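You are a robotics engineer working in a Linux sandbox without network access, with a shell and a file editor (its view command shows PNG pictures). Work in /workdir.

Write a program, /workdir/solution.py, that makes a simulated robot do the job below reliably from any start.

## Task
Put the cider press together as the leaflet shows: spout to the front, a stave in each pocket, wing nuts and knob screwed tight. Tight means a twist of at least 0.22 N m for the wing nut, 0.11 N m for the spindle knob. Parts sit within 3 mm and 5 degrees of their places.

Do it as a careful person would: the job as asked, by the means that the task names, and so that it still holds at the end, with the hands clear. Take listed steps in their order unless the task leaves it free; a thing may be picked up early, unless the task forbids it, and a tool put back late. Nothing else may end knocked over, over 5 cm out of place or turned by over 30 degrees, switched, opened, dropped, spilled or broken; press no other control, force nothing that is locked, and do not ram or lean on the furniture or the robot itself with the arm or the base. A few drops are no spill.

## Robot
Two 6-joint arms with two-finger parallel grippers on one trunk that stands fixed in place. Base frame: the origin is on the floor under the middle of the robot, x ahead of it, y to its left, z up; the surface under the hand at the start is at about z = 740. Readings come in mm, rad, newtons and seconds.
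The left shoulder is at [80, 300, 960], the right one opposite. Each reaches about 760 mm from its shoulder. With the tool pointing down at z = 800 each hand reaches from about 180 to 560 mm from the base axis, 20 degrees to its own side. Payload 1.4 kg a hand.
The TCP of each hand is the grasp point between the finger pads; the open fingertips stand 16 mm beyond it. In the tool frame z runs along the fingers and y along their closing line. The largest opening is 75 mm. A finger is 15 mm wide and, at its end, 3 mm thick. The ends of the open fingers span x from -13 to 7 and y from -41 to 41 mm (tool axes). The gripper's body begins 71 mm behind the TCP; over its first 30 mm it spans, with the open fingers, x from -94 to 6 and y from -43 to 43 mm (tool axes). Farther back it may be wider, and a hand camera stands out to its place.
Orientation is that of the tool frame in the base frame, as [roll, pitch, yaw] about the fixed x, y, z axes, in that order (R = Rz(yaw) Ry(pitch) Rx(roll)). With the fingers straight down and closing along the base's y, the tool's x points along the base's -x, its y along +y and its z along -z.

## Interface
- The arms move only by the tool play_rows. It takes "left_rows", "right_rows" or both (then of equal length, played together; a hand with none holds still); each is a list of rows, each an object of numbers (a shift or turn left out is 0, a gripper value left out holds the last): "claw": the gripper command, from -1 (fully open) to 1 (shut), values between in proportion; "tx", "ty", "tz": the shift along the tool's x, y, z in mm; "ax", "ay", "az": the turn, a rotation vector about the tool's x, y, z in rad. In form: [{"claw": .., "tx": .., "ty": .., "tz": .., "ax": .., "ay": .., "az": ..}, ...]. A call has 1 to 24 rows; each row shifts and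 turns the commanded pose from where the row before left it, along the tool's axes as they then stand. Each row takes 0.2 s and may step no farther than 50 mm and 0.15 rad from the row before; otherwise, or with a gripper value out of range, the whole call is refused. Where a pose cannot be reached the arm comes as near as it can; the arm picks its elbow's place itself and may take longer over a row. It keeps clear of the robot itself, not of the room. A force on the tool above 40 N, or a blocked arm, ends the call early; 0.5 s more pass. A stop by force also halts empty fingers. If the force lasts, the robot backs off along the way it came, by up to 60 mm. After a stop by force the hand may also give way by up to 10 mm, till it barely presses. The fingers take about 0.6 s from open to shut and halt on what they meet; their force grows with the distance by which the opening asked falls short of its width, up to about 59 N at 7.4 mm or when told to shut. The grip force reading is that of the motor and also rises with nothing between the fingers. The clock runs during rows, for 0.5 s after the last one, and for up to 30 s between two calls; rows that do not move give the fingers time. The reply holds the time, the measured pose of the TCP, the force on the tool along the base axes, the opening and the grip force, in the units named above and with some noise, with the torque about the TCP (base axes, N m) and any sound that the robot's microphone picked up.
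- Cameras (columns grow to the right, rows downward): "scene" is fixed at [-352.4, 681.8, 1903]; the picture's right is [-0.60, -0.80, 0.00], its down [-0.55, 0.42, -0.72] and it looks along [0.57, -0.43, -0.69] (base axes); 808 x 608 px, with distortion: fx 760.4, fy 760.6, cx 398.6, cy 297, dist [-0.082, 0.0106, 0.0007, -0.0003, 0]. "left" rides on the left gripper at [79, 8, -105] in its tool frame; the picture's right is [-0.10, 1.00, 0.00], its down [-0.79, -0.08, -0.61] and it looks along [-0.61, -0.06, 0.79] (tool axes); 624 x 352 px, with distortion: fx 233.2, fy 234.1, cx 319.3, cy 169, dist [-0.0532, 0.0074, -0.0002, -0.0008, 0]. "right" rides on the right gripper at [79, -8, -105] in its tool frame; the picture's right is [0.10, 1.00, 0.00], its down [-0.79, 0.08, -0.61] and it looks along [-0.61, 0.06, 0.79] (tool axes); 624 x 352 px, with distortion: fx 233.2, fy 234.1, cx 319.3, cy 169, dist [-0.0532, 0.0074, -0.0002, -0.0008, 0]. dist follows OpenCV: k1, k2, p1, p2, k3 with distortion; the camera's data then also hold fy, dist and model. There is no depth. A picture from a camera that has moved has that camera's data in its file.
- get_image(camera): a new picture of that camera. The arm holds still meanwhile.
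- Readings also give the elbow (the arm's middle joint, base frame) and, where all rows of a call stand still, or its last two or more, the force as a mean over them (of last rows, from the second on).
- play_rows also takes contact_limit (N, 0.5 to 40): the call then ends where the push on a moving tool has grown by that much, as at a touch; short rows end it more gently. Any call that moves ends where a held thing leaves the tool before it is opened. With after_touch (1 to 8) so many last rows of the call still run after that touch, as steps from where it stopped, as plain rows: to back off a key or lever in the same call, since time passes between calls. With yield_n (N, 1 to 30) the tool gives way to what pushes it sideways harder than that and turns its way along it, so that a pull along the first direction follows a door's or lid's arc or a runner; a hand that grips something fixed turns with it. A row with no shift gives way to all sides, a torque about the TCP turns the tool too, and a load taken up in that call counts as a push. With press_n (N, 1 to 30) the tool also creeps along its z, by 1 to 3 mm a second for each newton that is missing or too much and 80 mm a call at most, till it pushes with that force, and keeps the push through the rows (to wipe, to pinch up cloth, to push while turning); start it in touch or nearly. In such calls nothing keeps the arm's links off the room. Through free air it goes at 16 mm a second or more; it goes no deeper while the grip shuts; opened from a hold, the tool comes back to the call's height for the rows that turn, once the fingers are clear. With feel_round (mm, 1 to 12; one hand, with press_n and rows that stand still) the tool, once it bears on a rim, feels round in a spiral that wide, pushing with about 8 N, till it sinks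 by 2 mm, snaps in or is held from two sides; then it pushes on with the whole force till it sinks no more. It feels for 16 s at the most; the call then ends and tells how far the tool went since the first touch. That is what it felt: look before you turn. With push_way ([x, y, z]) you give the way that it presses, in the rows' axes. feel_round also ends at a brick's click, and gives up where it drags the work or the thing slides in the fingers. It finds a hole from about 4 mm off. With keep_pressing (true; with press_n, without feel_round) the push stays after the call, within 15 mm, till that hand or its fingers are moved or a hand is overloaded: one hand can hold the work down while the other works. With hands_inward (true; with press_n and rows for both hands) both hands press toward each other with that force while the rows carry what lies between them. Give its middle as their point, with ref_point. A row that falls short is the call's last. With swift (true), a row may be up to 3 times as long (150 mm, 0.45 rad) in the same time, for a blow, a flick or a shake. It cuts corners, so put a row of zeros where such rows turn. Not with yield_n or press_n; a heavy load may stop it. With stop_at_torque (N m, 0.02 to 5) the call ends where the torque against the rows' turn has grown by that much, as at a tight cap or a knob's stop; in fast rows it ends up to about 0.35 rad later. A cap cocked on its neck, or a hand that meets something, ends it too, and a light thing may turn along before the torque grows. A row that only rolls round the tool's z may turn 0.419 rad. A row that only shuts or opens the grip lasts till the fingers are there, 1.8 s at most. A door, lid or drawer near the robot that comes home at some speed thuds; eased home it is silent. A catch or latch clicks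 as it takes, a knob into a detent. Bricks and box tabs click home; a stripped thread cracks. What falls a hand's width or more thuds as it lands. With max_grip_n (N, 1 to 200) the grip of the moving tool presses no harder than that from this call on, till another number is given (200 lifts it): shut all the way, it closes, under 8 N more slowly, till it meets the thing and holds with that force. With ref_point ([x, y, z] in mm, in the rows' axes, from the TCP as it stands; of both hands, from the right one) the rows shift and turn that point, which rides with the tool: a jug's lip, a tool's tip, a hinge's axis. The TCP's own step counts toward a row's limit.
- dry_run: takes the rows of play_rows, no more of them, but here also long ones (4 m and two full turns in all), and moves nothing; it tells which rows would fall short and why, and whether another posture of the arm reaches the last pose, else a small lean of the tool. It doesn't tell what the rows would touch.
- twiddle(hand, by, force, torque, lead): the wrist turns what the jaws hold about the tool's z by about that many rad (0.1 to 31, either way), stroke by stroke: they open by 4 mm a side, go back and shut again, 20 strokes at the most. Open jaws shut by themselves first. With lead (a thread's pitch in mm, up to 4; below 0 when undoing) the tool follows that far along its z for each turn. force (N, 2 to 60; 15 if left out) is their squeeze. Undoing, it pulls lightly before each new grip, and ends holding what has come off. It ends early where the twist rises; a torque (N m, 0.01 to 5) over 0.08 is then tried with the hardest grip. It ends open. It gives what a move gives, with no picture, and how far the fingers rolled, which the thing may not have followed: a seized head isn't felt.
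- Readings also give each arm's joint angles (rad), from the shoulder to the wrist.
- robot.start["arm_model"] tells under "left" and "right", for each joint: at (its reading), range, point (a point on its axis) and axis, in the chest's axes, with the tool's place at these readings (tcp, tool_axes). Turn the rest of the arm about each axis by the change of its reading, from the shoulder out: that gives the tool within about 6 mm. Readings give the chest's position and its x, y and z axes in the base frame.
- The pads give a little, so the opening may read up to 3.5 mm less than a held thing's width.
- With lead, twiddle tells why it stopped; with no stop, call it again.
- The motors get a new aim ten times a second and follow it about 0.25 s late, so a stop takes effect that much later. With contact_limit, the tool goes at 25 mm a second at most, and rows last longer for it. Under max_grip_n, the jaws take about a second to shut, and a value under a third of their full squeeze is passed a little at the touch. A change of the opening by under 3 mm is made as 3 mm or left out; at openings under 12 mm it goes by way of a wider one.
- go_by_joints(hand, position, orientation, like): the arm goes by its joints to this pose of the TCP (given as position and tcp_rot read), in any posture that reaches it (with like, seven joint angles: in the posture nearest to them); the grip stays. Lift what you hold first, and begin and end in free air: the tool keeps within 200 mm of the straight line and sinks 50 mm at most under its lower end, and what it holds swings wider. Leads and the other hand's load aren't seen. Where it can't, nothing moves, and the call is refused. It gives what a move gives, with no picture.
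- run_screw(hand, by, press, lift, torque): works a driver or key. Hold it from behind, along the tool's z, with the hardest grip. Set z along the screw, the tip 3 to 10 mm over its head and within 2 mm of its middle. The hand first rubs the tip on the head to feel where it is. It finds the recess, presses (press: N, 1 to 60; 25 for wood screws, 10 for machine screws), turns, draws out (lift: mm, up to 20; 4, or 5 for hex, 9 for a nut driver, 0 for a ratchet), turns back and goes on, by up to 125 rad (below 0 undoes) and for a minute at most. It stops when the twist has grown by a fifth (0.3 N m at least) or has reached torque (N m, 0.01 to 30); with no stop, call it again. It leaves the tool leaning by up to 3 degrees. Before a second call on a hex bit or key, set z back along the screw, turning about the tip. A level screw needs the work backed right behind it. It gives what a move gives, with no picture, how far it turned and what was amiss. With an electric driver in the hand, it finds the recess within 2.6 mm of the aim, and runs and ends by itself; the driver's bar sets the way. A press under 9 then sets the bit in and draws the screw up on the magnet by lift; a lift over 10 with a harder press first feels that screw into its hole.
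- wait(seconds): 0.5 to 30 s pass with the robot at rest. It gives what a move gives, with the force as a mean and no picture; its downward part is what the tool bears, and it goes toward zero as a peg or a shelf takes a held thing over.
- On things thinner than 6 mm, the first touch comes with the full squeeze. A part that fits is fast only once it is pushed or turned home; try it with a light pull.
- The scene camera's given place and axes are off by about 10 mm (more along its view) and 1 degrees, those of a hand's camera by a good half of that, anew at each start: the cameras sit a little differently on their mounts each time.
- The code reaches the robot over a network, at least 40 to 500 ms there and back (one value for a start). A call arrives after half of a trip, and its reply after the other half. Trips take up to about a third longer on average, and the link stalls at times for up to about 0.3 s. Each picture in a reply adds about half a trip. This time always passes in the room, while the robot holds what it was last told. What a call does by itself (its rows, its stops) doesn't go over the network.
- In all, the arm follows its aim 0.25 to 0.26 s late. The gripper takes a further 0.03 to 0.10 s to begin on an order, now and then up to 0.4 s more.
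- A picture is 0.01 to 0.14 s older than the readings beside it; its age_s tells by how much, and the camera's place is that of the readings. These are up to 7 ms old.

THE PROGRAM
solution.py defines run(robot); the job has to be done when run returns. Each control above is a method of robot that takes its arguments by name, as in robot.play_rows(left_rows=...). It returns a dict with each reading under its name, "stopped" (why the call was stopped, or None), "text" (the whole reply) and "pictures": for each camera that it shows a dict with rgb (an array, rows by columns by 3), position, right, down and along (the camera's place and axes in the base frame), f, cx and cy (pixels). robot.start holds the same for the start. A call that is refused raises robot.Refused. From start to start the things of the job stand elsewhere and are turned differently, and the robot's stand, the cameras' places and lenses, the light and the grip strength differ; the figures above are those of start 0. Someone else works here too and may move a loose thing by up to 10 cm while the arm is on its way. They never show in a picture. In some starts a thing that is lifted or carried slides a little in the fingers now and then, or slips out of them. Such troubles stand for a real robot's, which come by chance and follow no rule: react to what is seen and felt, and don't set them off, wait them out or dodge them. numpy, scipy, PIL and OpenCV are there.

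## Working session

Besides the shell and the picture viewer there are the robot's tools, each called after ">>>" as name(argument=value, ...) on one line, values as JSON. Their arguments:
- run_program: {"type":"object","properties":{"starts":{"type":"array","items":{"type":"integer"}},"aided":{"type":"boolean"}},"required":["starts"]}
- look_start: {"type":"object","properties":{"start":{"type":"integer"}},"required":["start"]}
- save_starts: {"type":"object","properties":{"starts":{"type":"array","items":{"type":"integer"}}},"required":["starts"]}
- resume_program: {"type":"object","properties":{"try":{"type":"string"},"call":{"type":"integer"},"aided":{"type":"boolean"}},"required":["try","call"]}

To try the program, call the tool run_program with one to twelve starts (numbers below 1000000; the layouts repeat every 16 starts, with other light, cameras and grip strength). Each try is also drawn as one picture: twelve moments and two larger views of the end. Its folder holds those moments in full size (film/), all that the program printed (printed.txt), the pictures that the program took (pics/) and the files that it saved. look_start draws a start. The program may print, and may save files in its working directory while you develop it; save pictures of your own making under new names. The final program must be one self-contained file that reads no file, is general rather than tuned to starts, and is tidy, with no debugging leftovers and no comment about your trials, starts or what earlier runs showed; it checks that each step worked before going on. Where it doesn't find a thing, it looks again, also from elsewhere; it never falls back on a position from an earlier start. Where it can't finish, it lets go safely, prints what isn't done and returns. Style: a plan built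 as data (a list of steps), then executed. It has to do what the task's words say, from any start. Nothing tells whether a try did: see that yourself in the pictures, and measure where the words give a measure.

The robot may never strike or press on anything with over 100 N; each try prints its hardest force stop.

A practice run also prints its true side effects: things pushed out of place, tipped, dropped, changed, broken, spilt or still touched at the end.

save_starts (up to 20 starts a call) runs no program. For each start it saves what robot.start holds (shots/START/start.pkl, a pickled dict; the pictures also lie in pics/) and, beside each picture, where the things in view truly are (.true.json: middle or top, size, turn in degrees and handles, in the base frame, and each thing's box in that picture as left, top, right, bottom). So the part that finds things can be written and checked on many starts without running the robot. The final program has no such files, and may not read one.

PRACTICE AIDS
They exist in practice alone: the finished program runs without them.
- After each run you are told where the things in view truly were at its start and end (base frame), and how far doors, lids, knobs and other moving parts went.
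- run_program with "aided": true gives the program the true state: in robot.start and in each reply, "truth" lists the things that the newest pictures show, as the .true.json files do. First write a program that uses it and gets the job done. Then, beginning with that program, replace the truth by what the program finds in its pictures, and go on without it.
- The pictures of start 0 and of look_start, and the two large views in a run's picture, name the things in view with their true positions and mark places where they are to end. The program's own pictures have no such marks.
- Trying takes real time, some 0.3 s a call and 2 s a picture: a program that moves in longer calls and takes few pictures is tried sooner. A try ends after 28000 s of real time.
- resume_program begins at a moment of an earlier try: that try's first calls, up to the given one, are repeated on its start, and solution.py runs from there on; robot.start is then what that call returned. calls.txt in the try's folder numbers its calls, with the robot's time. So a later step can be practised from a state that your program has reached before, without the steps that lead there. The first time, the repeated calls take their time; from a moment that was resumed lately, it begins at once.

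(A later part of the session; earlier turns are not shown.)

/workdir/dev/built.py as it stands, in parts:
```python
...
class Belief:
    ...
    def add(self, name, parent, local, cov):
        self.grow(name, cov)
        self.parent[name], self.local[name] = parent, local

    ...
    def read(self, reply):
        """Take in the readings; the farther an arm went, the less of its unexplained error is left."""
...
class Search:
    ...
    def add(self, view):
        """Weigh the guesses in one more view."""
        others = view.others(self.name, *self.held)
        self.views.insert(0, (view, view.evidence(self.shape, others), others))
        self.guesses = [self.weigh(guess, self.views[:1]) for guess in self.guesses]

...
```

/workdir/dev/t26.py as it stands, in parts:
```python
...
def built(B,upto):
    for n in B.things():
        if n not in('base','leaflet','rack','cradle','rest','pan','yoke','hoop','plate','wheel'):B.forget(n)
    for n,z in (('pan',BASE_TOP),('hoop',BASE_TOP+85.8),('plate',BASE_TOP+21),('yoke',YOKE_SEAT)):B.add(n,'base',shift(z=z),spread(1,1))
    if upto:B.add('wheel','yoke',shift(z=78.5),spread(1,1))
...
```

```bash
cd /workdir; cat src/o_handle.py
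```

```text
# ---------------------------------------------------------------- taking and putting

# Where a held thing may wait beside or above the height from which it comes down.
STANDOFFS = np.array([(r * math.cos(a), r * math.sin(a), z) for z in (16, 8, 0)
                      for r, a in ((0, 0), *((20, a) for a in degrees(0, 330, 30)))])
# How a thing may have been nudged where it lies, and how it may have slid between the pads, a little or far.
NUDGED = spread((9, 9, 1), (1, 1, 9))
SLID, SLID_FAR = spread((5, 0.3, 5), (1.5, 9, 1.5)), spread((15, 1, 15), (8, 25, 8))


def mating_points(name):
    """Where a thing first meets its place."""
    height = {"pan": 12.0, "yoke": 18.0}.get(kind_of(name))
    return np.array([(0, y, height) for y in (-POST_Y, POST_Y)] if height else [(0, 0, 0.0)])


def points_round(pose, name):
    """Points that an onlooker should see of a thing at a pose and of what it goes onto or into."""
    around = [(r * math.cos(a), r * math.sin(a), z) for r, z in ((20, 4), (20, -9)) for a in degrees(0, 300, 60)]
    body = shape_of(name).cloud()
    return apply(pose, np.r_[(mating_points(name)[:, None] + around).reshape(-1, 3), body[::len(body) // 16 + 1] * 1.05])


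def give_of(name):
    """How much more than usual a thing creeps between the pads, by its weight."""
    return 0.3 + WEIGHTS[kind_of(name)] / 4


class Handler(Scout):
    """Arms that take things and put them in their places."""

    def __init__(self, robot):
        super().__init__(robot)
        self.grips = {}

    def play(self, hand, aims, opening=None, **options):
        done = super().play(hand, aims, opening, **options)
        for name in self.belief.children(hand):
            if self.belief.opening[hand] < EMPTY:
                self.belief.hang(name, None)
                self.belief.lose(name)
                raise Mishap(f"the {name} has slipped out of the fingers")
        return done

    def sight(self, name, hand, first):
        """See a thing with a hand's camera; at the first sight it, or its holder, may have been nudged."""
        belief = self.belief
        loose = belief.parent[name] if belief.parent[name] in CONTENTS else name
        belief.loosen(name, spread(0.5, 0.5))
        view = self.look(hand, skip=[loose, *belief.children(loose)])
        seen = view.match(loose, slack=belief.own_axes(loose, NUDGED, shift(*belief.middle(loose))) if first else None)
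        if not (seen if loose == name else view.match(name, slack=PERCHED)):
            raise Mishap(f"the {name} is not where it was")

    def fetch(self, name, hand, grip):
        """Take a thing, lift it clear, and see how it sits in the fingers."""
        self.grasp(name, hand, grip)
        belief, grip, rise = self.belief, self.grips[hand], lift_for(self.belief, name)
        belief.hang(name, hand)
        belief.local[name] = belief.local[name] @ grip.pose @ inv(grip.settled)
        belief.loosen(name, spread((0.6, 3, 0.6), (3, 1.5 * give_of(name), 3)), belief.pose(hand) @ shift(*PAD))
        into, askew = adjoint(grip.settled @ shift(*PAD)), grip.square or 50
        between_pads = spread((50, 0.3 if grip.square else 0.6, 50), (askew, 50, askew))
        belief.pin(name, hand, inv(grip.settled), into @ between_pads @ into.T)
        self.steer(hand, moved(belief.pose(hand), rise * UP), 8)
        self.see_hold(name, hand)

    def grasp(self, name, hand, grip, without=()):
        """Take hold of a thing, checking by eye where it lies and by the opening that it is held."""
        belief = self.belief

        def tool(far=0.0):
            pose = belief.pose(name) @ grip.pose
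            return moved(pose, far * way_out(pose))

        planned = tool()
        self.make_way(hand, [planned, tool(BACK_OFF)], grip.opening)
        self.travel(hand, belief.joints_to_read(hand, tool(BACK_OFF)), grip.opening)
        for far in (22, 0):
            self.sight(name, hand, far > 0)
            if grip.dip:
                grip = min(table_grips(kind_of(name), belief.pose(name)), default=grip,
                           key=lambda other: gap(planned, belief.pose(name) @ other.pose)[1])
            if np.greater(gap(planned, tool()), (10, 0.2)).any():
                raise Mishap(f"the {name} has moved")
            if Room(belief, hand, [name, *without], False).clearance(tool()[None], grip.opening)[0] < -3.5:
                raise Mishap(f"the hand has no room at the {name}")
            if not self.steer(hand, tool(far), 12) or not far and not self.home_in(hand, tool()):
                raise Mishap(f"the hand is held back on its way to the {name}")
        if grip.dip:
            self.steer(hand, moved(tool(), -grip.dip * UP), 2, push=-UP)
        width = self.shut(hand)
        self.grips[hand] = grip._replace(width=width)
        if not max(grip.width - 4, EMPTY) < width < grip.width + (1.5 if grip.firm else 6):
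            raise Mishap(f"the fingers closed to {width} mm on the {name}")

    def drag(self, name, hand, tool, pull):
        """Pull a ring nearer with the shut fingers hooked inside its rim."""
        belief, hook = self.belief, inv(self.belief.pose(name)) @ tool
        self.make_way(hand, [tool, moved(tool, pull)], 0)
        self.travel(hand, belief.joints_to_read(hand, moved(tool, 25 * UP)), 0)
        self.sight(name, hand, True)
        self.steer(hand, belief.pose(name) @ hook, 8)
        self.steer(hand, moved(belief.pose(name) @ hook, pull), 8, push=NO_PUSH)
        belief.local[name] = moved(belief.local[name], pull * (1 - 10 / length(pull)))
        belief.loosen(name, spread((8, 8, 0), (0, 0, 15)))
        self.steer(hand, moved(belief.pose(hand), 35 * UP - 8 * unit(pull)), 12)

    def see_hold(self, name, camera, *others, odds=15.0):
        """See how a thing sits in the fingers; the answer says whether the camera made it out."""
        belief, hand = self.belief, self.belief.parent[name]
        pads, grip = belief.pose(hand) @ shift(*PAD), self.grips[hand]
        belief.loosen(name, spread((0.5, 0.05, 0.5), (0.1, 1, 0.1)) * give_of(name) ** 2, pads)
        if abs(belief.opening[hand] - grip.width) > 2:
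            self.grips[hand], odds = grip._replace(width=belief.opening[hand], firm=False), 3.0
        view = self.look(camera, *others, skip=[name], most=2)
        slides = ((SLID, 1), (SLID_FAR, 1.5)) if camera == hand or shape_of(name).radius > 40 else ((SLID, 1),)
        return any(view.match(name, slack=belief.own_axes(name, slack, pads), odds=more * odds) for slack, more in slides)

    def check_hold(self, name, camera, *others, odds=15.0):
        """The same, where a hold that has changed much calls for a new plan."""
        hand = self.belief.parent[name]
        planned = self.grips[hand]
        seen = self.see_hold(name, camera, *others, odds=odds)
        changed = np.greater(gap(inv(planned.settled), self.belief.local[name]), (15, 6 * DEG)).any()
        if planned.firm and (changed or not self.grips[hand].firm):
            raise Mishap(f"the {name} has shifted in the fingers")
        return seen

    def tool_for(self, name, place, height=0.0):
        """The tool's pose with which the held thing is that far above its place."""
        return moved(self.belief.pose(place.parent) @ place.pose @ inv(self.belief.local[name]), height * UP)

    def off(self, name, place):
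        """How a thing is off its place, in the axes of that place."""
        return six_of(inv(self.belief.pose(place.parent) @ place.pose) @ self.belief.pose(name))

    def put(self, name, place):
        belief, hand = self.belief, self.belief.parent[name]
        self.grips[hand] = self.grips[hand]._replace(settled=inv(belief.local[name]))
        width = self.grips[hand].width
        self.make_way(hand, [self.tool_for(name, place, height) for height in (0, place.rise)], width)
        tools = np.array([moved(self.tool_for(name, place, place.rise), way) for way in STANDOFFS])
        joints = belief.joints_to_read(hand, tools)
        worth = np.minimum(Room(belief, hand).clearance(tools, width, held_points(belief, hand)), 12)
        worth += 300 * np.minimum(joint_room(joints) - LEAST_ROOM, 0)
        worth += STANDOFFS[:, 2] / 8 - np.hypot(*STANDOFFS.T[:2]) / 6
        self.travel(hand, joints[worth.argmax()])
        self.check_hold(name, hand)
        if place.twist:
            self.start_thread(name, place)
        elif place.final:
            self.insert(name, place)
            self.lower(name, place)
            self.check_hold(name, OTHER[hand], place.parent, odds=9)
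            if length(self.off(name, place)[:2]) > 7:
                raise Mishap(f"the {name} is beside its place")
        else:
            self.steer(hand, self.tool_for(name, place, 5), 14, push=NO_PUSH)
        if place.final and name in CENTRED:
            place = place._replace(pose=on_axis(belief, place.pose))
            self.home_in(hand, self.tool_for(name, place, self.off(name, place)[2] + 1), 0.8, LEVEL)
        if not place.drop:
            self.steer(hand, self.tool_for(name, place, -1), 4, push=-belief.load(hand)[0] * UP)
        self.let_go(name, place)

    def align(self, name, place, height, attempt):
        """Bring a thing to a height above its place, by the hand's own camera and by the other's.

        After a failed attempt the other camera looks from elsewhere, and a slide in the fingers is sooner believed.
        """
        belief, hand = self.belief, self.belief.parent[name]
        self.steer(hand, self.tool_for(name, place, height + 3))
        self.check_hold(name, hand, place.parent)
        low = arm_shapes(belief.links_at(hand, belief.joints_to_read(hand, self.tool_for(name, place))), FULL_OPENING / 2)
        for unlike in (hand, OTHER[hand])[::-1 if attempt % 2 else 1]:
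            sight = belief.pose(name)[:3, 3] - belief.pose(unlike + " camera")[:3, 3]
            if not self.take_post(OTHER[hand], points_round(belief.pose(name), name), sight, low, unlike == hand):
                break
            if self.check_hold(name, OTHER[hand], place.parent, odds=4 if attempt else 9):
                break
        self.steer(hand, self.tool_for(name, place, height))
        self.home_in(hand, self.tool_for(name, place, height), ways=(1, 1, 0.3))

    def insert(self, name, place):
        """Get a thing started in or on its place: straight in, else feeling round with a light touch."""
        hand, entry = self.belief.parent[name], place.rise - HOVER
        for attempt in range(4):
            self.align(name, place, entry + 3, attempt)
            self.steer(hand, self.tool_for(name, place, entry - 6), 1.5, push=NO_PUSH)
            for radius in (2.5, 4.5):
                if self.off(name, place)[2] < entry - 3:
                    return
                self.feel_round(name, place, entry - 1, radius)
            if self.off(name, place)[2] < entry - 3:
                return
            self.steer(hand, self.tool_for(name, place, place.rise), push=NO_PUSH)
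        raise Mishap(f"the {name} does not go in")

    def lower(self, name, place):
        """Take a started thing down in stages, working it free where it catches; the last bit it may slide by itself."""
        hand, radii, goal = self.belief.parent[name], [2, 3, 4, 5, 3, 5], np.inf
        while goal and (height := self.off(name, place)[2]) > 3:
            goal = height - 35 if height > 45 else height - 14 if height > 17 else 0
            self.steer(hand, self.tool_for(name, place, goal), 8 if height > 45 else 3, push=NO_PUSH)
            while (height := self.off(name, place)[2]) > goal + (6.5 if name in CENTRED else 3):
                if not radii:
                    if height < min(place.rise - HOVER - 6, 15):
                        return
                    raise Mishap(f"the {name} sticks {height:.0f} mm above its place")
                self.feel_round(name, place, height - 1, radii.pop(0))
                if len(radii) % 2 == 0:
                    self.check_hold(name, OTHER[hand], place.parent, odds=4)
                self.steer(hand, self.tool_for(name, place, goal), 3, push=NO_PUSH)

    def feel_round(self, name, place, height, radius):
        """Slide a thing round in a spiral under a light push, turning it to and fro, and then try it deeper."""
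        belief, hand = self.belief, self.belief.parent[name]
        part = np.linspace(0, 1, 22)
        ways = np.c_[np.cos(part * 6 * PI), np.sin(part * 6 * PI), 0 * part] * (0.2 + 0.8 * part[:, None]) * radius
        yaws = np.sin(part * 4 * PI) * part * min(radius / shape_of(name).radius, 0.07)
        middle, axis = belief.reading_for(hand, self.tool_for(name, place, height)), belief.local[name]
        tools = [moved(middle @ axis @ turn(2, yaw) @ inv(axis), way) for way, yaw in zip(ways, yaws)]
        self.drive(hand, joints_for(hand, np.array([*tools, middle, moved(middle, -4 * UP)])), push=-0.8 * UP)
        if place.parent in PARTS:
            belief.loosen(place.parent, spread((0.4, 0.4, 0), (0, 0, 0.2)))

    def start_thread(self, name, place):
        """Press a nut or knob on its thread and turn it, till a light pull no longer lifts it."""
        hand = self.belief.parent[name]
        turned = [place._replace(pose=place.pose @ turn(2, -angle)) for angle in np.linspace(0, place.twist, 10)]
        for attempt in range(6):
            self.align(name, place, place.rise - HOVER + 3, attempt)
            self.steer(hand, self.tool_for(name, place), 1.5, push=-1.5 * UP)
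            if attempt:
                self.feel_round(name, place, 0, 1.5 + 0.5 * attempt)
            self.trace(hand, [self.tool_for(name, each) for each in turned], -2.5 * UP)
            low = self.belief.pose(hand)
            self.steer(hand, moved(low, 8 * UP), 2, push=NO_PUSH)
            if self.belief.pose(hand)[2, 3] - low[2, 3] < 4.5:
                self.steer(hand, low, push=NO_PUSH)
                return
        raise Mishap(f"the {name} does not catch its thread")

    def let_go(self, name, place):
        """Open the fingers, draw back, and see where the thing has come to rest."""
        belief, hand = self.belief, self.belief.parent[name]
        belief.hang(name, place.parent)
        self.release(hand)
        belief.loosen(name, spread(1.5, 2))
        if not place.twist:
            belief.local[name] = shift(z=-place.drop) @ belief.local[name]
            belief.loosen(name, spread(4, 4))
            play = spread((1, 1, 0.4), (1.2, 1.2, 4)) if place.final else spread((4, 4, 1), (2, 2, 4))
            level = shift(*belief.pose(name)[:3, 3])
            belief.pin(name, place.parent, shift(z=-place.drop) @ place.pose, belief.own_axes(name, play, level))
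            if lean_of(place.pose) > 0.7:
                belief.loosen(name, RESTS[kind_of(name)][-1][2] / 4)
        self.back_off(hand)
        if not self.look(hand, skip=[name]).match(name, slack=ASTRAY) and not self.inspect(name):
            raise Mishap(f"the {name} is not seen where it was let go")

    def release(self, hand):
        """Take the load out of the arm's aim and, just as that takes effect, open the fingers to where they have most room."""
        belief, tool, room = self.belief, self.belief.pose(hand), Room(self.belief, hand)
        tools = np.array([moved(tool, far * way_out(tool)) for far in (0, 10, 25)])
        opening = max(np.minimum(self.grips.pop(hand).opening + np.arange(0, 17, 4), FULL_OPENING),
                      key=lambda wide: room.distances(apply(tools, finger_points(wide))).min() + wide / 100)
        self.drive(hand, np.array([belief.joints[hand]] * 2), opening, NO_PUSH, claw_row=1)

    def back_off(self, hand):
        tool = self.belief.pose(hand)
        self.steer(hand, moved(tool, BACK_OFF * way_out(tool)), 15)
```

```bash
cd /workdir; cat src/q_job.py; cat dev/harness.py
```

```text
# ---------------------------------------------------------------- the job

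ATTEMPTS = 10
EASY = 7.0
# How far apart the spare places are in each wider search, and the cost up to which that search is not needed.
SPARE_ROUNDS = ((100, 14), (55, 45))
# How much less room than usual will do when nothing else does.
LEEWAY = 2.0
# How a seated part may have moved within its play.
JOGGED = spread((1.5, 1.5, 0.2), (0.3, 0.3, 2))


def seat_under(belief, name, step, seats, above=2.5):
    """The seat on which a thing sits, no more than so far above it, or None.

    Down at that height and that near, it can only be in its pocket or on its posts.
    """
    pose, height = inv(belief.pose(step.on)) @ belief.pose(name), shape_of(name).middle[2]
    for seat in seats:
        off = inv(seat) @ pose
        askew = min(abs(wrap(yaw_of(off) - yaw)) for yaw in step.yaws)
        if length(off[:2, 3]) < 8 and -4 < off[2, 3] < above and lean_of(off) < 5 * DEG + 1 / height and askew < 0.3:
            return seat
    return None


def middle_of_play(belief, name):
    """Where a seated part had best be: on the press's axis, and the wheel square on its spindle."""
    pose = belief.local[name]
    return on_axis(belief, pose) if name in CENTRED else pose @ turn(2, -wrap(yaw_of(pose), PI / 2))


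def strays(belief, name):
    """How far a seated part is from that, as a share of what is safe."""
    pose = belief.local[name]
    if name in CENTRED:
        return max(length(pose[:2, 3]), length((belief.local["pan"] @ pose)[:2, 3])) / 2.1
    return abs(wrap(yaw_of(pose), PI / 2)) / (2.8 * DEG)


class Job(Fitter):
    """The steps of the plan, each tried again after a mishap."""

    def __init__(self, robot):
        super().__init__(robot)
        self.seated, self.free_seats, self.started, self.failed, self.at_work = [], {}, [], [], None

    def do(self, step):
        self.failed, self.at_work = [], None
        if step.torque and self.started:
            name, seat = self.started.pop()
            self.seated.remove(name)
            self.free_seats[step.name].append(seat)
        for attempt in range(ATTEMPTS):
            try:
                if self.at_work:
                    self.recover(self.at_work)
                self.fit(step)
                break
            except (Mishap, self.robot.Refused) as mishap:
                print(f"{step.name}: {mishap}")
        else:
            raise Mishap(f"the {step.name} is not in its place")
        for name in step.trued:
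            self.true_up(name)

    def choose(self, step):
        """The thing for a step: the one at work, else the nearest of its kind that stands and is easily taken there."""
        belief = self.belief
        names = [name for name in PARTS if kind_of(name) == step.name and name not in self.seated]
        for name in (step.on, *names):
            if name not in belief.local:
                self.find(next((holder for holder, held in CONTENTS.items() if name in held and holder not in belief.local), name))
        names.sort(key=lambda name: belief.pose(name)[0, 3])
        upright = [name for name in names if lean_of(belief.pose(name)) < 0.7]
        if step.name not in self.free_seats:
            self.free_seats[step.name] = pocket_order(belief, names[-1], step) if step.name == "stave" else list(step.seats)
        names, costs = [self.at_work] if self.at_work in names else upright or names, []
        if len(names) == 1:
            return names[0]
        while len(costs) < len(names) and min(costs, default=np.inf) > EASY:
            found = Transfers(belief, names[len(costs)], seat_places(step, self.next_seats(step))).search()
            costs.append(found.cost if found else 100)
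        return names[np.argmin(costs)]

    def next_seats(self, step):
        return self.free_seats[step.name][:1 if step.name == "stave" else None]

    def fit(self, step):
        belief, name = self.belief, self.choose(step)
        self.clear_way(step, name)
        free, seats = self.free_seats[step.name], self.next_seats(step)
        above = step.entry + 1 if step.name in THREADED else 2.5
        if belief.parent[name] in HANDS or seat_under(belief, name, step, seats, above) is None:
            self.bring(name, seat_places(step, seats), seat_places(step._replace(drops=step.drops[:1]), free[len(seats):]))
        if seat_under(belief, name, step, seats, above) is None:
            self.inspect(name)
        if (seat := seat_under(belief, name, step, seats, above)) is None:
            raise Mishap(f"the {name} does not sit right")
        belief.hang(name, step.on)
        if step.torque:
            self.at_work = name
            self.screw_down(name, seat, step.torque)
            if seat_under(belief, name, step, [seat]) is None:
                raise Mishap(f"the {name} is tight above its seat")
        if step.name in THREADED and not step.torque:
            self.started.append((name, seat))
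        else:
            sits, play = seat @ turn(2, yaw_of(inv(seat) @ belief.local[name])), 3 if name in CENTRED else 0.8
            belief.loosen(name, spread(max(gap(sits, belief.local[name])[0] - 2, 0), 0))
            belief.pin(name, step.on, sits, spread((play, play, 0.4), (2, 2, 90)))
        free[:] = [other for other in free if other is not seat]
        self.seated.append(name)

    def true_up(self, name):
        """See that a seated part is near the middle of its play; while it is not, take hold of it and slide it there."""
        belief, tried = self.belief, []
        for attempt in range(5):
            try:
                belief.loosen(name, JOGGED)
                for safe in (0.7, 1):
                    if self.inspect(name, 4 * JOGGED, steep=True) and strays(belief, name) < safe + attempt / 20:
                        return
                place = Place(belief.parent[name], middle_of_play(belief, name), 0.0, final=True)
                found = Transfers(belief, name, [place], failed=tried, without=STAVES, lift=0.0).search()
                if found is None or attempt == 4:
                    break
                tried.append((found.hand, found.grip, None))
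                self.adjust(name, found.hand, found.grip._replace(firm=False, opening=found.grip.opening + 4))
            except (Mishap, self.robot.Refused) as mishap:
                print(f"{name}: {mishap}")
                self.get_clear()
        print(f"The {name} may be off its place.")

    def adjust(self, name, hand, grip):
        belief = self.belief
        self.grasp(name, hand, grip, STAVES)
        for _ in range(2):
            belief.loosen(name, JOGGED)
            self.look(hand, name)
            hold = inv(belief.pose(hand)) @ belief.pose(name)
            belief.local[name] = middle_of_play(belief, name)
            self.slide(hand, belief.pose(name) @ inv(hold), hold[:3, 3], WEIGHTS[name])
        self.steer(hand, belief.pose(hand), push=NO_PUSH)
        self.release(hand)
        self.back_off(hand)

    def clear_way(self, step, name):
        """Move aside any loose part that lies where this step's thing is to come down."""
        belief = self.belief
        way = np.concatenate([apply(belief.pose(step.on) @ seat @ shift(z=z), shape_of(name).cloud())
                              for seat in step.seats for z in range(0, 60, 10)])
        for other in belief.things():
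            if other in PARTS and other not in (name, *self.seated) and belief.parent[other] is None:
                if shape_of(other).distances(apply(inv(belief.pose(other)), way)).min() < 15:
                    self.bring(other, spare_places(belief, other, belief.middle(step.on), 70))

    def bring(self, name, goals, vias=()):
        """Take a thing to one of some places, by way of the table or some others if one grip will not do."""
        belief, self.at_work = self.belief, name
        for _ in range(10):
            held, transfer = self.grips.get(belief.parent[name]), self.find_transfer(name, goals, vias)
            if transfer is None and not held and self.open_up(name, goals):
                continue
            if (transfer := transfer or self.find_transfer(name, goals, vias, LEEWAY)) is None:
                if held:
                    self.set_aside(name)
                raise Mishap(f"no grip takes the {name} to its place")
            self.failed.append((transfer.hand, transfer.grip, transfer.place if held else None))
            if held:
                self.put(name, transfer.place)
            else:
                self.fetch(name, transfer.hand, transfer.grip)
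            self.failed.pop()
            if held and any(transfer.place is goal for goal in goals):
                return
        raise Mishap(f"the {name} does not get to its place")

    def find_transfer(self, name, goals, vias, leeway=0.0):
        """The first transfer of a way to the goals; spare places are sought only if the direct way is poor."""
        belief = self.belief
        transfers = functools.partial(Transfers, belief, name, goals, failed=self.failed, leeway=leeway,
                                      held=self.grips.get(belief.parent[name]))
        found = transfers().search()
        for apart, good in SPARE_ROUNDS:
            if found is None or found.cost > good:
                found = transfers().search([*vias, *spare_places(belief, name, apart=apart)]) or found
        return found

    def set_aside(self, name):
        """Set a held thing down anywhere on the table; the answer says whether there is a place for it."""
        belief = self.belief
        found = Transfers(belief, name, spare_places(belief, name, apart=55), failed=self.failed, leeway=LEEWAY,
                          held=self.grips[belief.parent[name]]._replace(firm=False)).search()
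        if found:
            self.failed.append((found.hand, found.grip, found.place))
            self.put(name, found.place)
        return found is not None

    def open_up(self, name, goals):
        """No grip will do: move aside a loose part that is in the hand's way, or pull the thing nearer, if possible."""
        belief = self.belief
        near = {other: length(belief.middle(other) - belief.middle(name)) - shape_of(other).radius
                for other in belief.children(None) if other in PARTS and other != name}
        for other in sorted((other for other in near if near[other] < 120), key=near.get):
            if Transfers(belief, name, goals, without=[other]).search(spare_places(belief, name)):
                self.bring(other, spare_places(belief, other, belief.middle(name)))
                self.at_work = name
                return True
        if hook := kind_of(name) in HOOKS and find_hook(belief, name):
            self.drag(name, *hook)
            if not self.inspect(name):
                self.find(name)
        return bool(hook)

    def recover(self, name):
        """After a mishap: get clear, and see where the thing at work is now."""
        belief = self.belief
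        if (hand := belief.parent.get(name)) in HANDS:
            self.steer(hand, moved(belief.pose(hand), lift_for(belief, name) * UP), 8)
            self.see_hold(name, hand)
            return
        self.get_clear()
        if belief.is_lost(name) or not self.inspect(name):
            self.find(name)

    def get_clear(self):
        """Open fingers that have shut in vain, and draw back a hand that is close to something."""
        belief = self.belief
        for hand in HANDS:
            if hand in self.grips:
                self.release(hand)
            if Room(belief, hand, (), False).clearance(belief.pose(hand)[None], belief.opening[hand])[0] < 8:
                self.back_off(hand)

    def withdraw(self):
        """Set down whatever is still held, and take both hands well away."""
        for hand in HANDS:
            for name in self.belief.children(hand):
                try:
                    self.bring(name, spare_places(self.belief, name))
                except (Mishap, self.robot.Refused):
                    self.steer(hand, moved(self.belief.pose(hand), -300 * UP), contact_limit=10)
                    self.play(hand, [self.aim[hand]], FULL_OPENING)
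                    self.belief.forget(name)
                    self.back_off(hand)
        for hand in HANDS:
            if not self.go(hand, REST[hand]):
                self.back_off(hand)


def run(robot):
    job, left = Job(robot), list(PLAN)
    try:
        job.survey()
        while left:
            job.do(left[0])
            left.pop(0)
    except (Mishap, robot.Refused) as mishap:
        print(f"Giving up: {mishap}.  Not done: {', '.join(step.name for step in left)}.")
    job.withdraw()
"""Development harness: logs calls, saves checkpoints, resumes."""
import resource,sys,os,glob,pickle,time,json,traceback,functools
sys.path.insert(0,'/workdir/dev')
import built as S
from built import *
np.set_printoptions(precision=1,suppress=True,linewidth=190)
cv2.setNumThreads(1)
class Spy:
    def __init__(s,robot,n=0):
        s.robot,s.start,s.n,s.Refused=robot,robot.start,n,robot.Refused;s.f=open('log.txt','w');s.t=time.time();s.job=None;s.pic=0
    def say(s,*a): print('%d|%.0fs'%(s.n,time.time()-s.t),*a,file=s.f,flush=True)
    def __getattr__(s,name):
        def call(**k):
            r=getattr(s.robot,name)(**k);s.n+=1
            if name=='get_image':
                s.last=(k['camera'],r['pictures'][k['camera']],r.get('truth'))
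            else:
                hs=[h for h in HANDS if h+'_rows' in k or k.get('hand')==h] or HANDS
                rows=k.get(hs[0]+'_rows',[]);extra={a:(np.round(b,2).tolist() if isinstance(b,(list,float)) else b) for a,b in k.items() if 'rows' not in a}
                notes=[l for l in r['text'].split('\n') if not l.startswith(('time_s','left_','right_','chest','stops so')) and 'joints allow' not in l]
                s.say('   ',name[:4],len(rows),extra or '',*[f"{h[0]} {np.array(r[h+'_position'])} F{np.array(r[h+'_wrist_force'])} T{r[h+'_ft_torque']} w{r[h+'_grip_width']}" for h in hs],*notes)
            return r
        return call
wrap_angle=S.wrap
def wrap_all(spy):
    def wrap(cls,name,before=None,after=None):
        f=getattr(cls,name);f=getattr(f,'orig',f)
        def g(self,*a,**k):
            if before:before(self,*a,**k)
            r=f(self,*a,**k)
            if after:after(self,r,*a,**k)
            return r
        g.orig=f;setattr(cls,name,g)
    def viewed(j,v,cam):
        b=dict(j.belief.__dict__);b['cov']=b['cov'].astype('f4');v.n=spy.n
        pickle.dump(dict(cam=cam,pic={k:x for k,x in spy.last[1].items()},belief=b,truth=spy.last[2]),open(f'v{spy.n:04d}.pkl','wb'))
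    wrap(Arms,'view',after=viewed)
    def matched(v,r,name,*a,**k):
        f=v.fits[name];spy.say('      ',v.camera[0].upper(),name,'ok' if r else 'NO','sup %.2f seen %d sur %.0f'%(f.support,f.seen,getattr(f,'surprise',-1)),*((f.offset[:3],f.offset[3:]/DEG) if hasattr(f,'offset') else ()))
        if hasattr(v,'n'):pickle.dump((v.belief.shapes(v.camera).keys().__len__(),{n:p for n,(s,p) in v.belief.shapes(v.camera).items()}),open(f'p{v.n:04d}.pkl','wb'))
    wrap(View,'match',after=matched)
    wrap(Search,'settle',before=lambda q:spy.say('      settle',q.name,len(q.views),*['%.0f%s%s'%(g.merit,g.parent or '',apply(g.pose,shape_of(q.name).middle).round()) for g in sorted(q.guesses,key=lambda g:-g.merit)[:3]]))
    def offed(j,r,name,place): spy.say('     off',name,r[:3],r[3:]/DEG)
    wrap(Handler,'off',after=offed)
    def held(j,r,n,cam,*a,**k):
        o=six_of(shift(*-PAD)@j.belief.local[n]@j.grips[j.belief.parent[n]].settled@shift(*PAD));spy.say('     hold',n,cam,r,o[:3],o[3:]/DEG)
    wrap(Handler,'see_hold',after=held)
    ti=lambda T:round(math.degrees(math.acos(min(1,-T[2,2]))))
    wrap(Handler,'fetch',before=lambda j,n,h,g:spy.say('FETCH',n,h,'w',g.width,'tilt',ti(j.belief.pose(n)@g.pose),'at',j.belief.pose(n)[:3,3]))
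    wrap(Handler,'put',before=lambda j,n,p:spy.say('PUT',n,p.parent,p.pose[:3,3],'yaw %.0f'%(yaw_of(p.pose)/DEG),'tilt',ti(j.tool_for(n,p)),'drop',p.drop),after=lambda j,r,n,p:j.off(n,p))
    wrap(Fitter,'tighten',after=lambda j,r,*a:spy.say('     TIGHT',r))
    wrap(Arms,'follow',after=lambda j,r,h,*a:spy.say('     lag',j.short/DEG,'sag',j.sag[h]/DEG))
    wrap(Job,'adjust',before=lambda j,n,h,g:spy.say('ADJUST',n,h,'tilt',ti(j.belief.pose(n)@g.pose),'at',j.belief.local[n][:3,3],'strays %.2f'%strays(j.belief,n)))
    wrap(Arms,'slide',before=lambda j,h,p,pt,w:spy.say('  slide',apply(p,pt)-apply(j.belief.pose(h),pt)),after=lambda j,r,h,p,pt,w:spy.say('  slid',apply(p,pt)-apply(j.belief.pose(h),pt)))
    wrap(Job,'true_up',after=lambda j,r,n:spy.say('TRUED',n,(inv(j.belief.pose('base'))@j.belief.pose(n))[:3,3],j.belief.local[n][:3,3],'yaw %.1f'%(wrap_angle(yaw_of(j.belief.local[n]),PI/2)/DEG)))
    wrap(Scout,'travel',before=lambda j,h,*a:spy.say('  travel',h))
    wrap(Scout,'inspect',before=lambda j,n,*a,**k:spy.say('INSPECT',n))
    wrap(Scout,'find',before=lambda j,n:spy.say('FIND',n))
    wrap(Mishap,'__init__',before=lambda e,*a:spy.say('MISHAP',*a))
def save(job,spy,k,tag=''):
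    d={a:b for a,b in job.__dict__.items() if a!='robot'};d['reply']={a:b for a,b in d['reply'].items() if a!='pictures'}
    pickle.dump((spy.n,k,d),open('c%04d.pkl'%spy.n,'wb'));spy.say('CHECKPOINT',k,tag,'rss',resource.getrusage(resource.RUSAGE_SELF).ru_maxrss//1024,'cpu %.0f'%time.process_time())
    with open('/workdir/dev/checkpoints.txt','a') as f:f.write(json.dumps([os.getcwd()+'/c%04d.pkl'%spy.n,d['reply']['left_position'],d['reply']['right_position']])+'\n')
def begin(robot):
    """The job and the number of the next step; resumes where a checkpoint has the same readings."""
    spy=Spy(robot);wrap_all(spy)
    if robot.start.get('time_s',0)==0 and 'scene' in robot.start.get('pictures',{}) and 'left_position' in robot.start:
        job=Job(spy);job.survey();job.robot.wait(seconds=0.5);save(job,spy,0);return job,spy,0
    r=robot.start;here=np.r_[r['left_position'],r['right_position']]
    C=[json.loads(l) for l in open('/workdir/dev/checkpoints.txt')][::-1]
    path=min(C,key=lambda c:round(np.abs(np.r_[c[1],c[2]]-here).max()))
    n,k,d=pickle.load(open(path[0],'rb'));print('resumed',path[0],'step',k,'off %.1f'%np.abs(np.r_[path[1],path[2]]-here).max())
    job=Job.__new__(Job);job.__dict__.update(d);job.robot=spy;spy.n=n;job.reply=r;job.__dict__.setdefault('free_seats',d.get('seats'));job.__dict__.setdefault('adrift',set());job.__dict__.setdefault('started',[]);job.belief.__dict__.setdefault('weights',dict(WEIGHTS));job.belief.read(r);return job,spy,k
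def steps(robot,last=99,count=99,only=None):
    job,spy,k0=begin(robot)
    for k in only or range(k0,min(last+1,len(PLAN),k0+count)):
        t=time.time();n=spy.n
        try: job.do(PLAN[k])
        except Mishap as e: print('step',k,'MISHAP',e);break
        job.robot.wait(seconds=0.5);save(job,spy,k+1);print('step',k,PLAN[k].name,'done: call',spy.n,'(%d calls, %.0f s)'%(spy.n-n,time.time()-t))
    return job,spy
def whole(robot):
    job,spy=steps(robot);job.withdraw()
```

```bash
cd /workdir; awk 'length>120{print FILENAME":"FNR": "length}' src/*.py; python -m pyflakes --version; python -m pycodestyle --version; python - <<'E'
import ast,re,collections
s=open('dev/built.py').read();t=ast.parse(s)
names=collections.Counter(re.findall(r'[A-Za-z_]\w*',s))
defs=set()
for n in ast.walk(t):
    if isinstance(n,(ast.FunctionDef,ast.ClassDef)):defs.add(n.name)
    if isinstance(n,ast.Name) and isinstance(n.ctx,ast.Store):defs.add(n.id)
    if isinstance(n,ast.Attribute) and isinstance(n.ctx,ast.Store):defs.add(n.attr)
print([d for d in defs if names[d]==1])
for f in ast.walk(t):
    if isinstance(f,ast.FunctionDef):
        st={n.id for n in ast.walk(f) if isinstance(n,ast.Name) and isinstance(n.ctx,ast.Store)}|{a.arg for a in f.args.args+f.args.kwonlyargs}
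        ld={n.id for n in ast.walk(f) if isinstance(n,ast.Name) and isinstance(n.ctx,ast.Load)}
        if st-ld-{'_','self'}:print(f.name,st-ld-{'_','self'})
attrs_st={n.attr for n in ast.walk(t) if isinstance(n,ast.Attribute) and isinstance(n.ctx,ast.Store)}
attrs_ld={n.attr for n in ast.walk(t) if isinstance(n,ast.Attribute) and isinstance(n.ctx,ast.Load)}
print(attrs_st-attrs_ld)
print([f.name for f in ast.walk(t) if isinstance(f,(ast.FunctionDef,ast.ClassDef)) and not ast.get_docstring(f)])
E
cat dev/ed.py
```

```text
src/b_mesh.py:86: 121
src/e_parts.py:36: 121
src/f_belief.py:137: 126
src/f_belief.py:206: 121
src/h_sight.py:29: 121
src/h_sight.py:140: 121
src/h_sight.py:248: 123
src/h_sight.py:300: 123
src/i_grips.py:126: 122
src/i_grips.py:135: 123
src/j_plan.py:79: 123
src/j_plan.py:132: 137
src/j_plan.py:170: 130
src/o_handle.py:21: 121
src/o_handle.py:118: 122
src/o_handle.py:175: 122
src/o_handle.py:201: 121
src/o_handle.py:264: 127
src/p_screw.py:70: 121
src/q_job.py:73: 131
src/q_job.py:77: 124
src/q_job.py:95: 123
src/q_job.py:116: 121
[]
do {'attempt'}
{'prior'}
['frame', 'shift', 'stand', 'inv', 'six_of', 'adjoint', 'length', 'unit', 'wrap', 'yaw_of', 'unturned', 'lean_of', 'degrees', 'shoulder', 'tool_read', 'block', 'tube', 'polygon', 'gripper_wire', 'boxes', 'base_shape', 'yoke_shape', 'wheel_shape', 'nut_shape', 'leaflet_shape', 'kind_of', 'shape_of', 'yoke_grips', 'wheel_grips', 'arm_shapes', 'as_array', 'held_points', 'seat_places', 'lookout', 'run', '__init__', '__init__', 'rays', 'shows', '__init__', 'pixels', '__init__', '__init__', 'begin', 'grow', 'add', 'forget', 'is_lost', 'things', 'children', 'foot', 'pose', 'middle', 'accept', '__init__', 'others', 'hidden', 'chances', '__init__', 'propose', 'alike', '__init__', '__init__', 'tools_at', '__init__',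 'view', 'seek_missing', '__init__', 'play', 'put', 'back_off', '__init__', 'do', 'next_seats', 'fit', 'adjust', 'fitted', 'tool', 'height', 'axis', 'tools', 'heading', 'swing']
def sub(path,*pairs):
    p='/workdir/'+path;s=open(p).read()
    for a,b in zip(pairs[::2],pairs[1::2]):
        assert s.count(a)==1,(path,s.count(a),a)
        s=s.replace(a,b)
    open(p,'w').write(s)
def between(path,a,b,new):
    p='/workdir/'+path;s=open(p).read();assert s.count(a)==1,(s.count(a),a);i=s.index(a);j=s.index(b,i) if b else len(s)
    open(p,'w').write(s[:i]+new+s[j:])
python3.13: No module named pyflakes
python3.13: No module named pycodestyle
```

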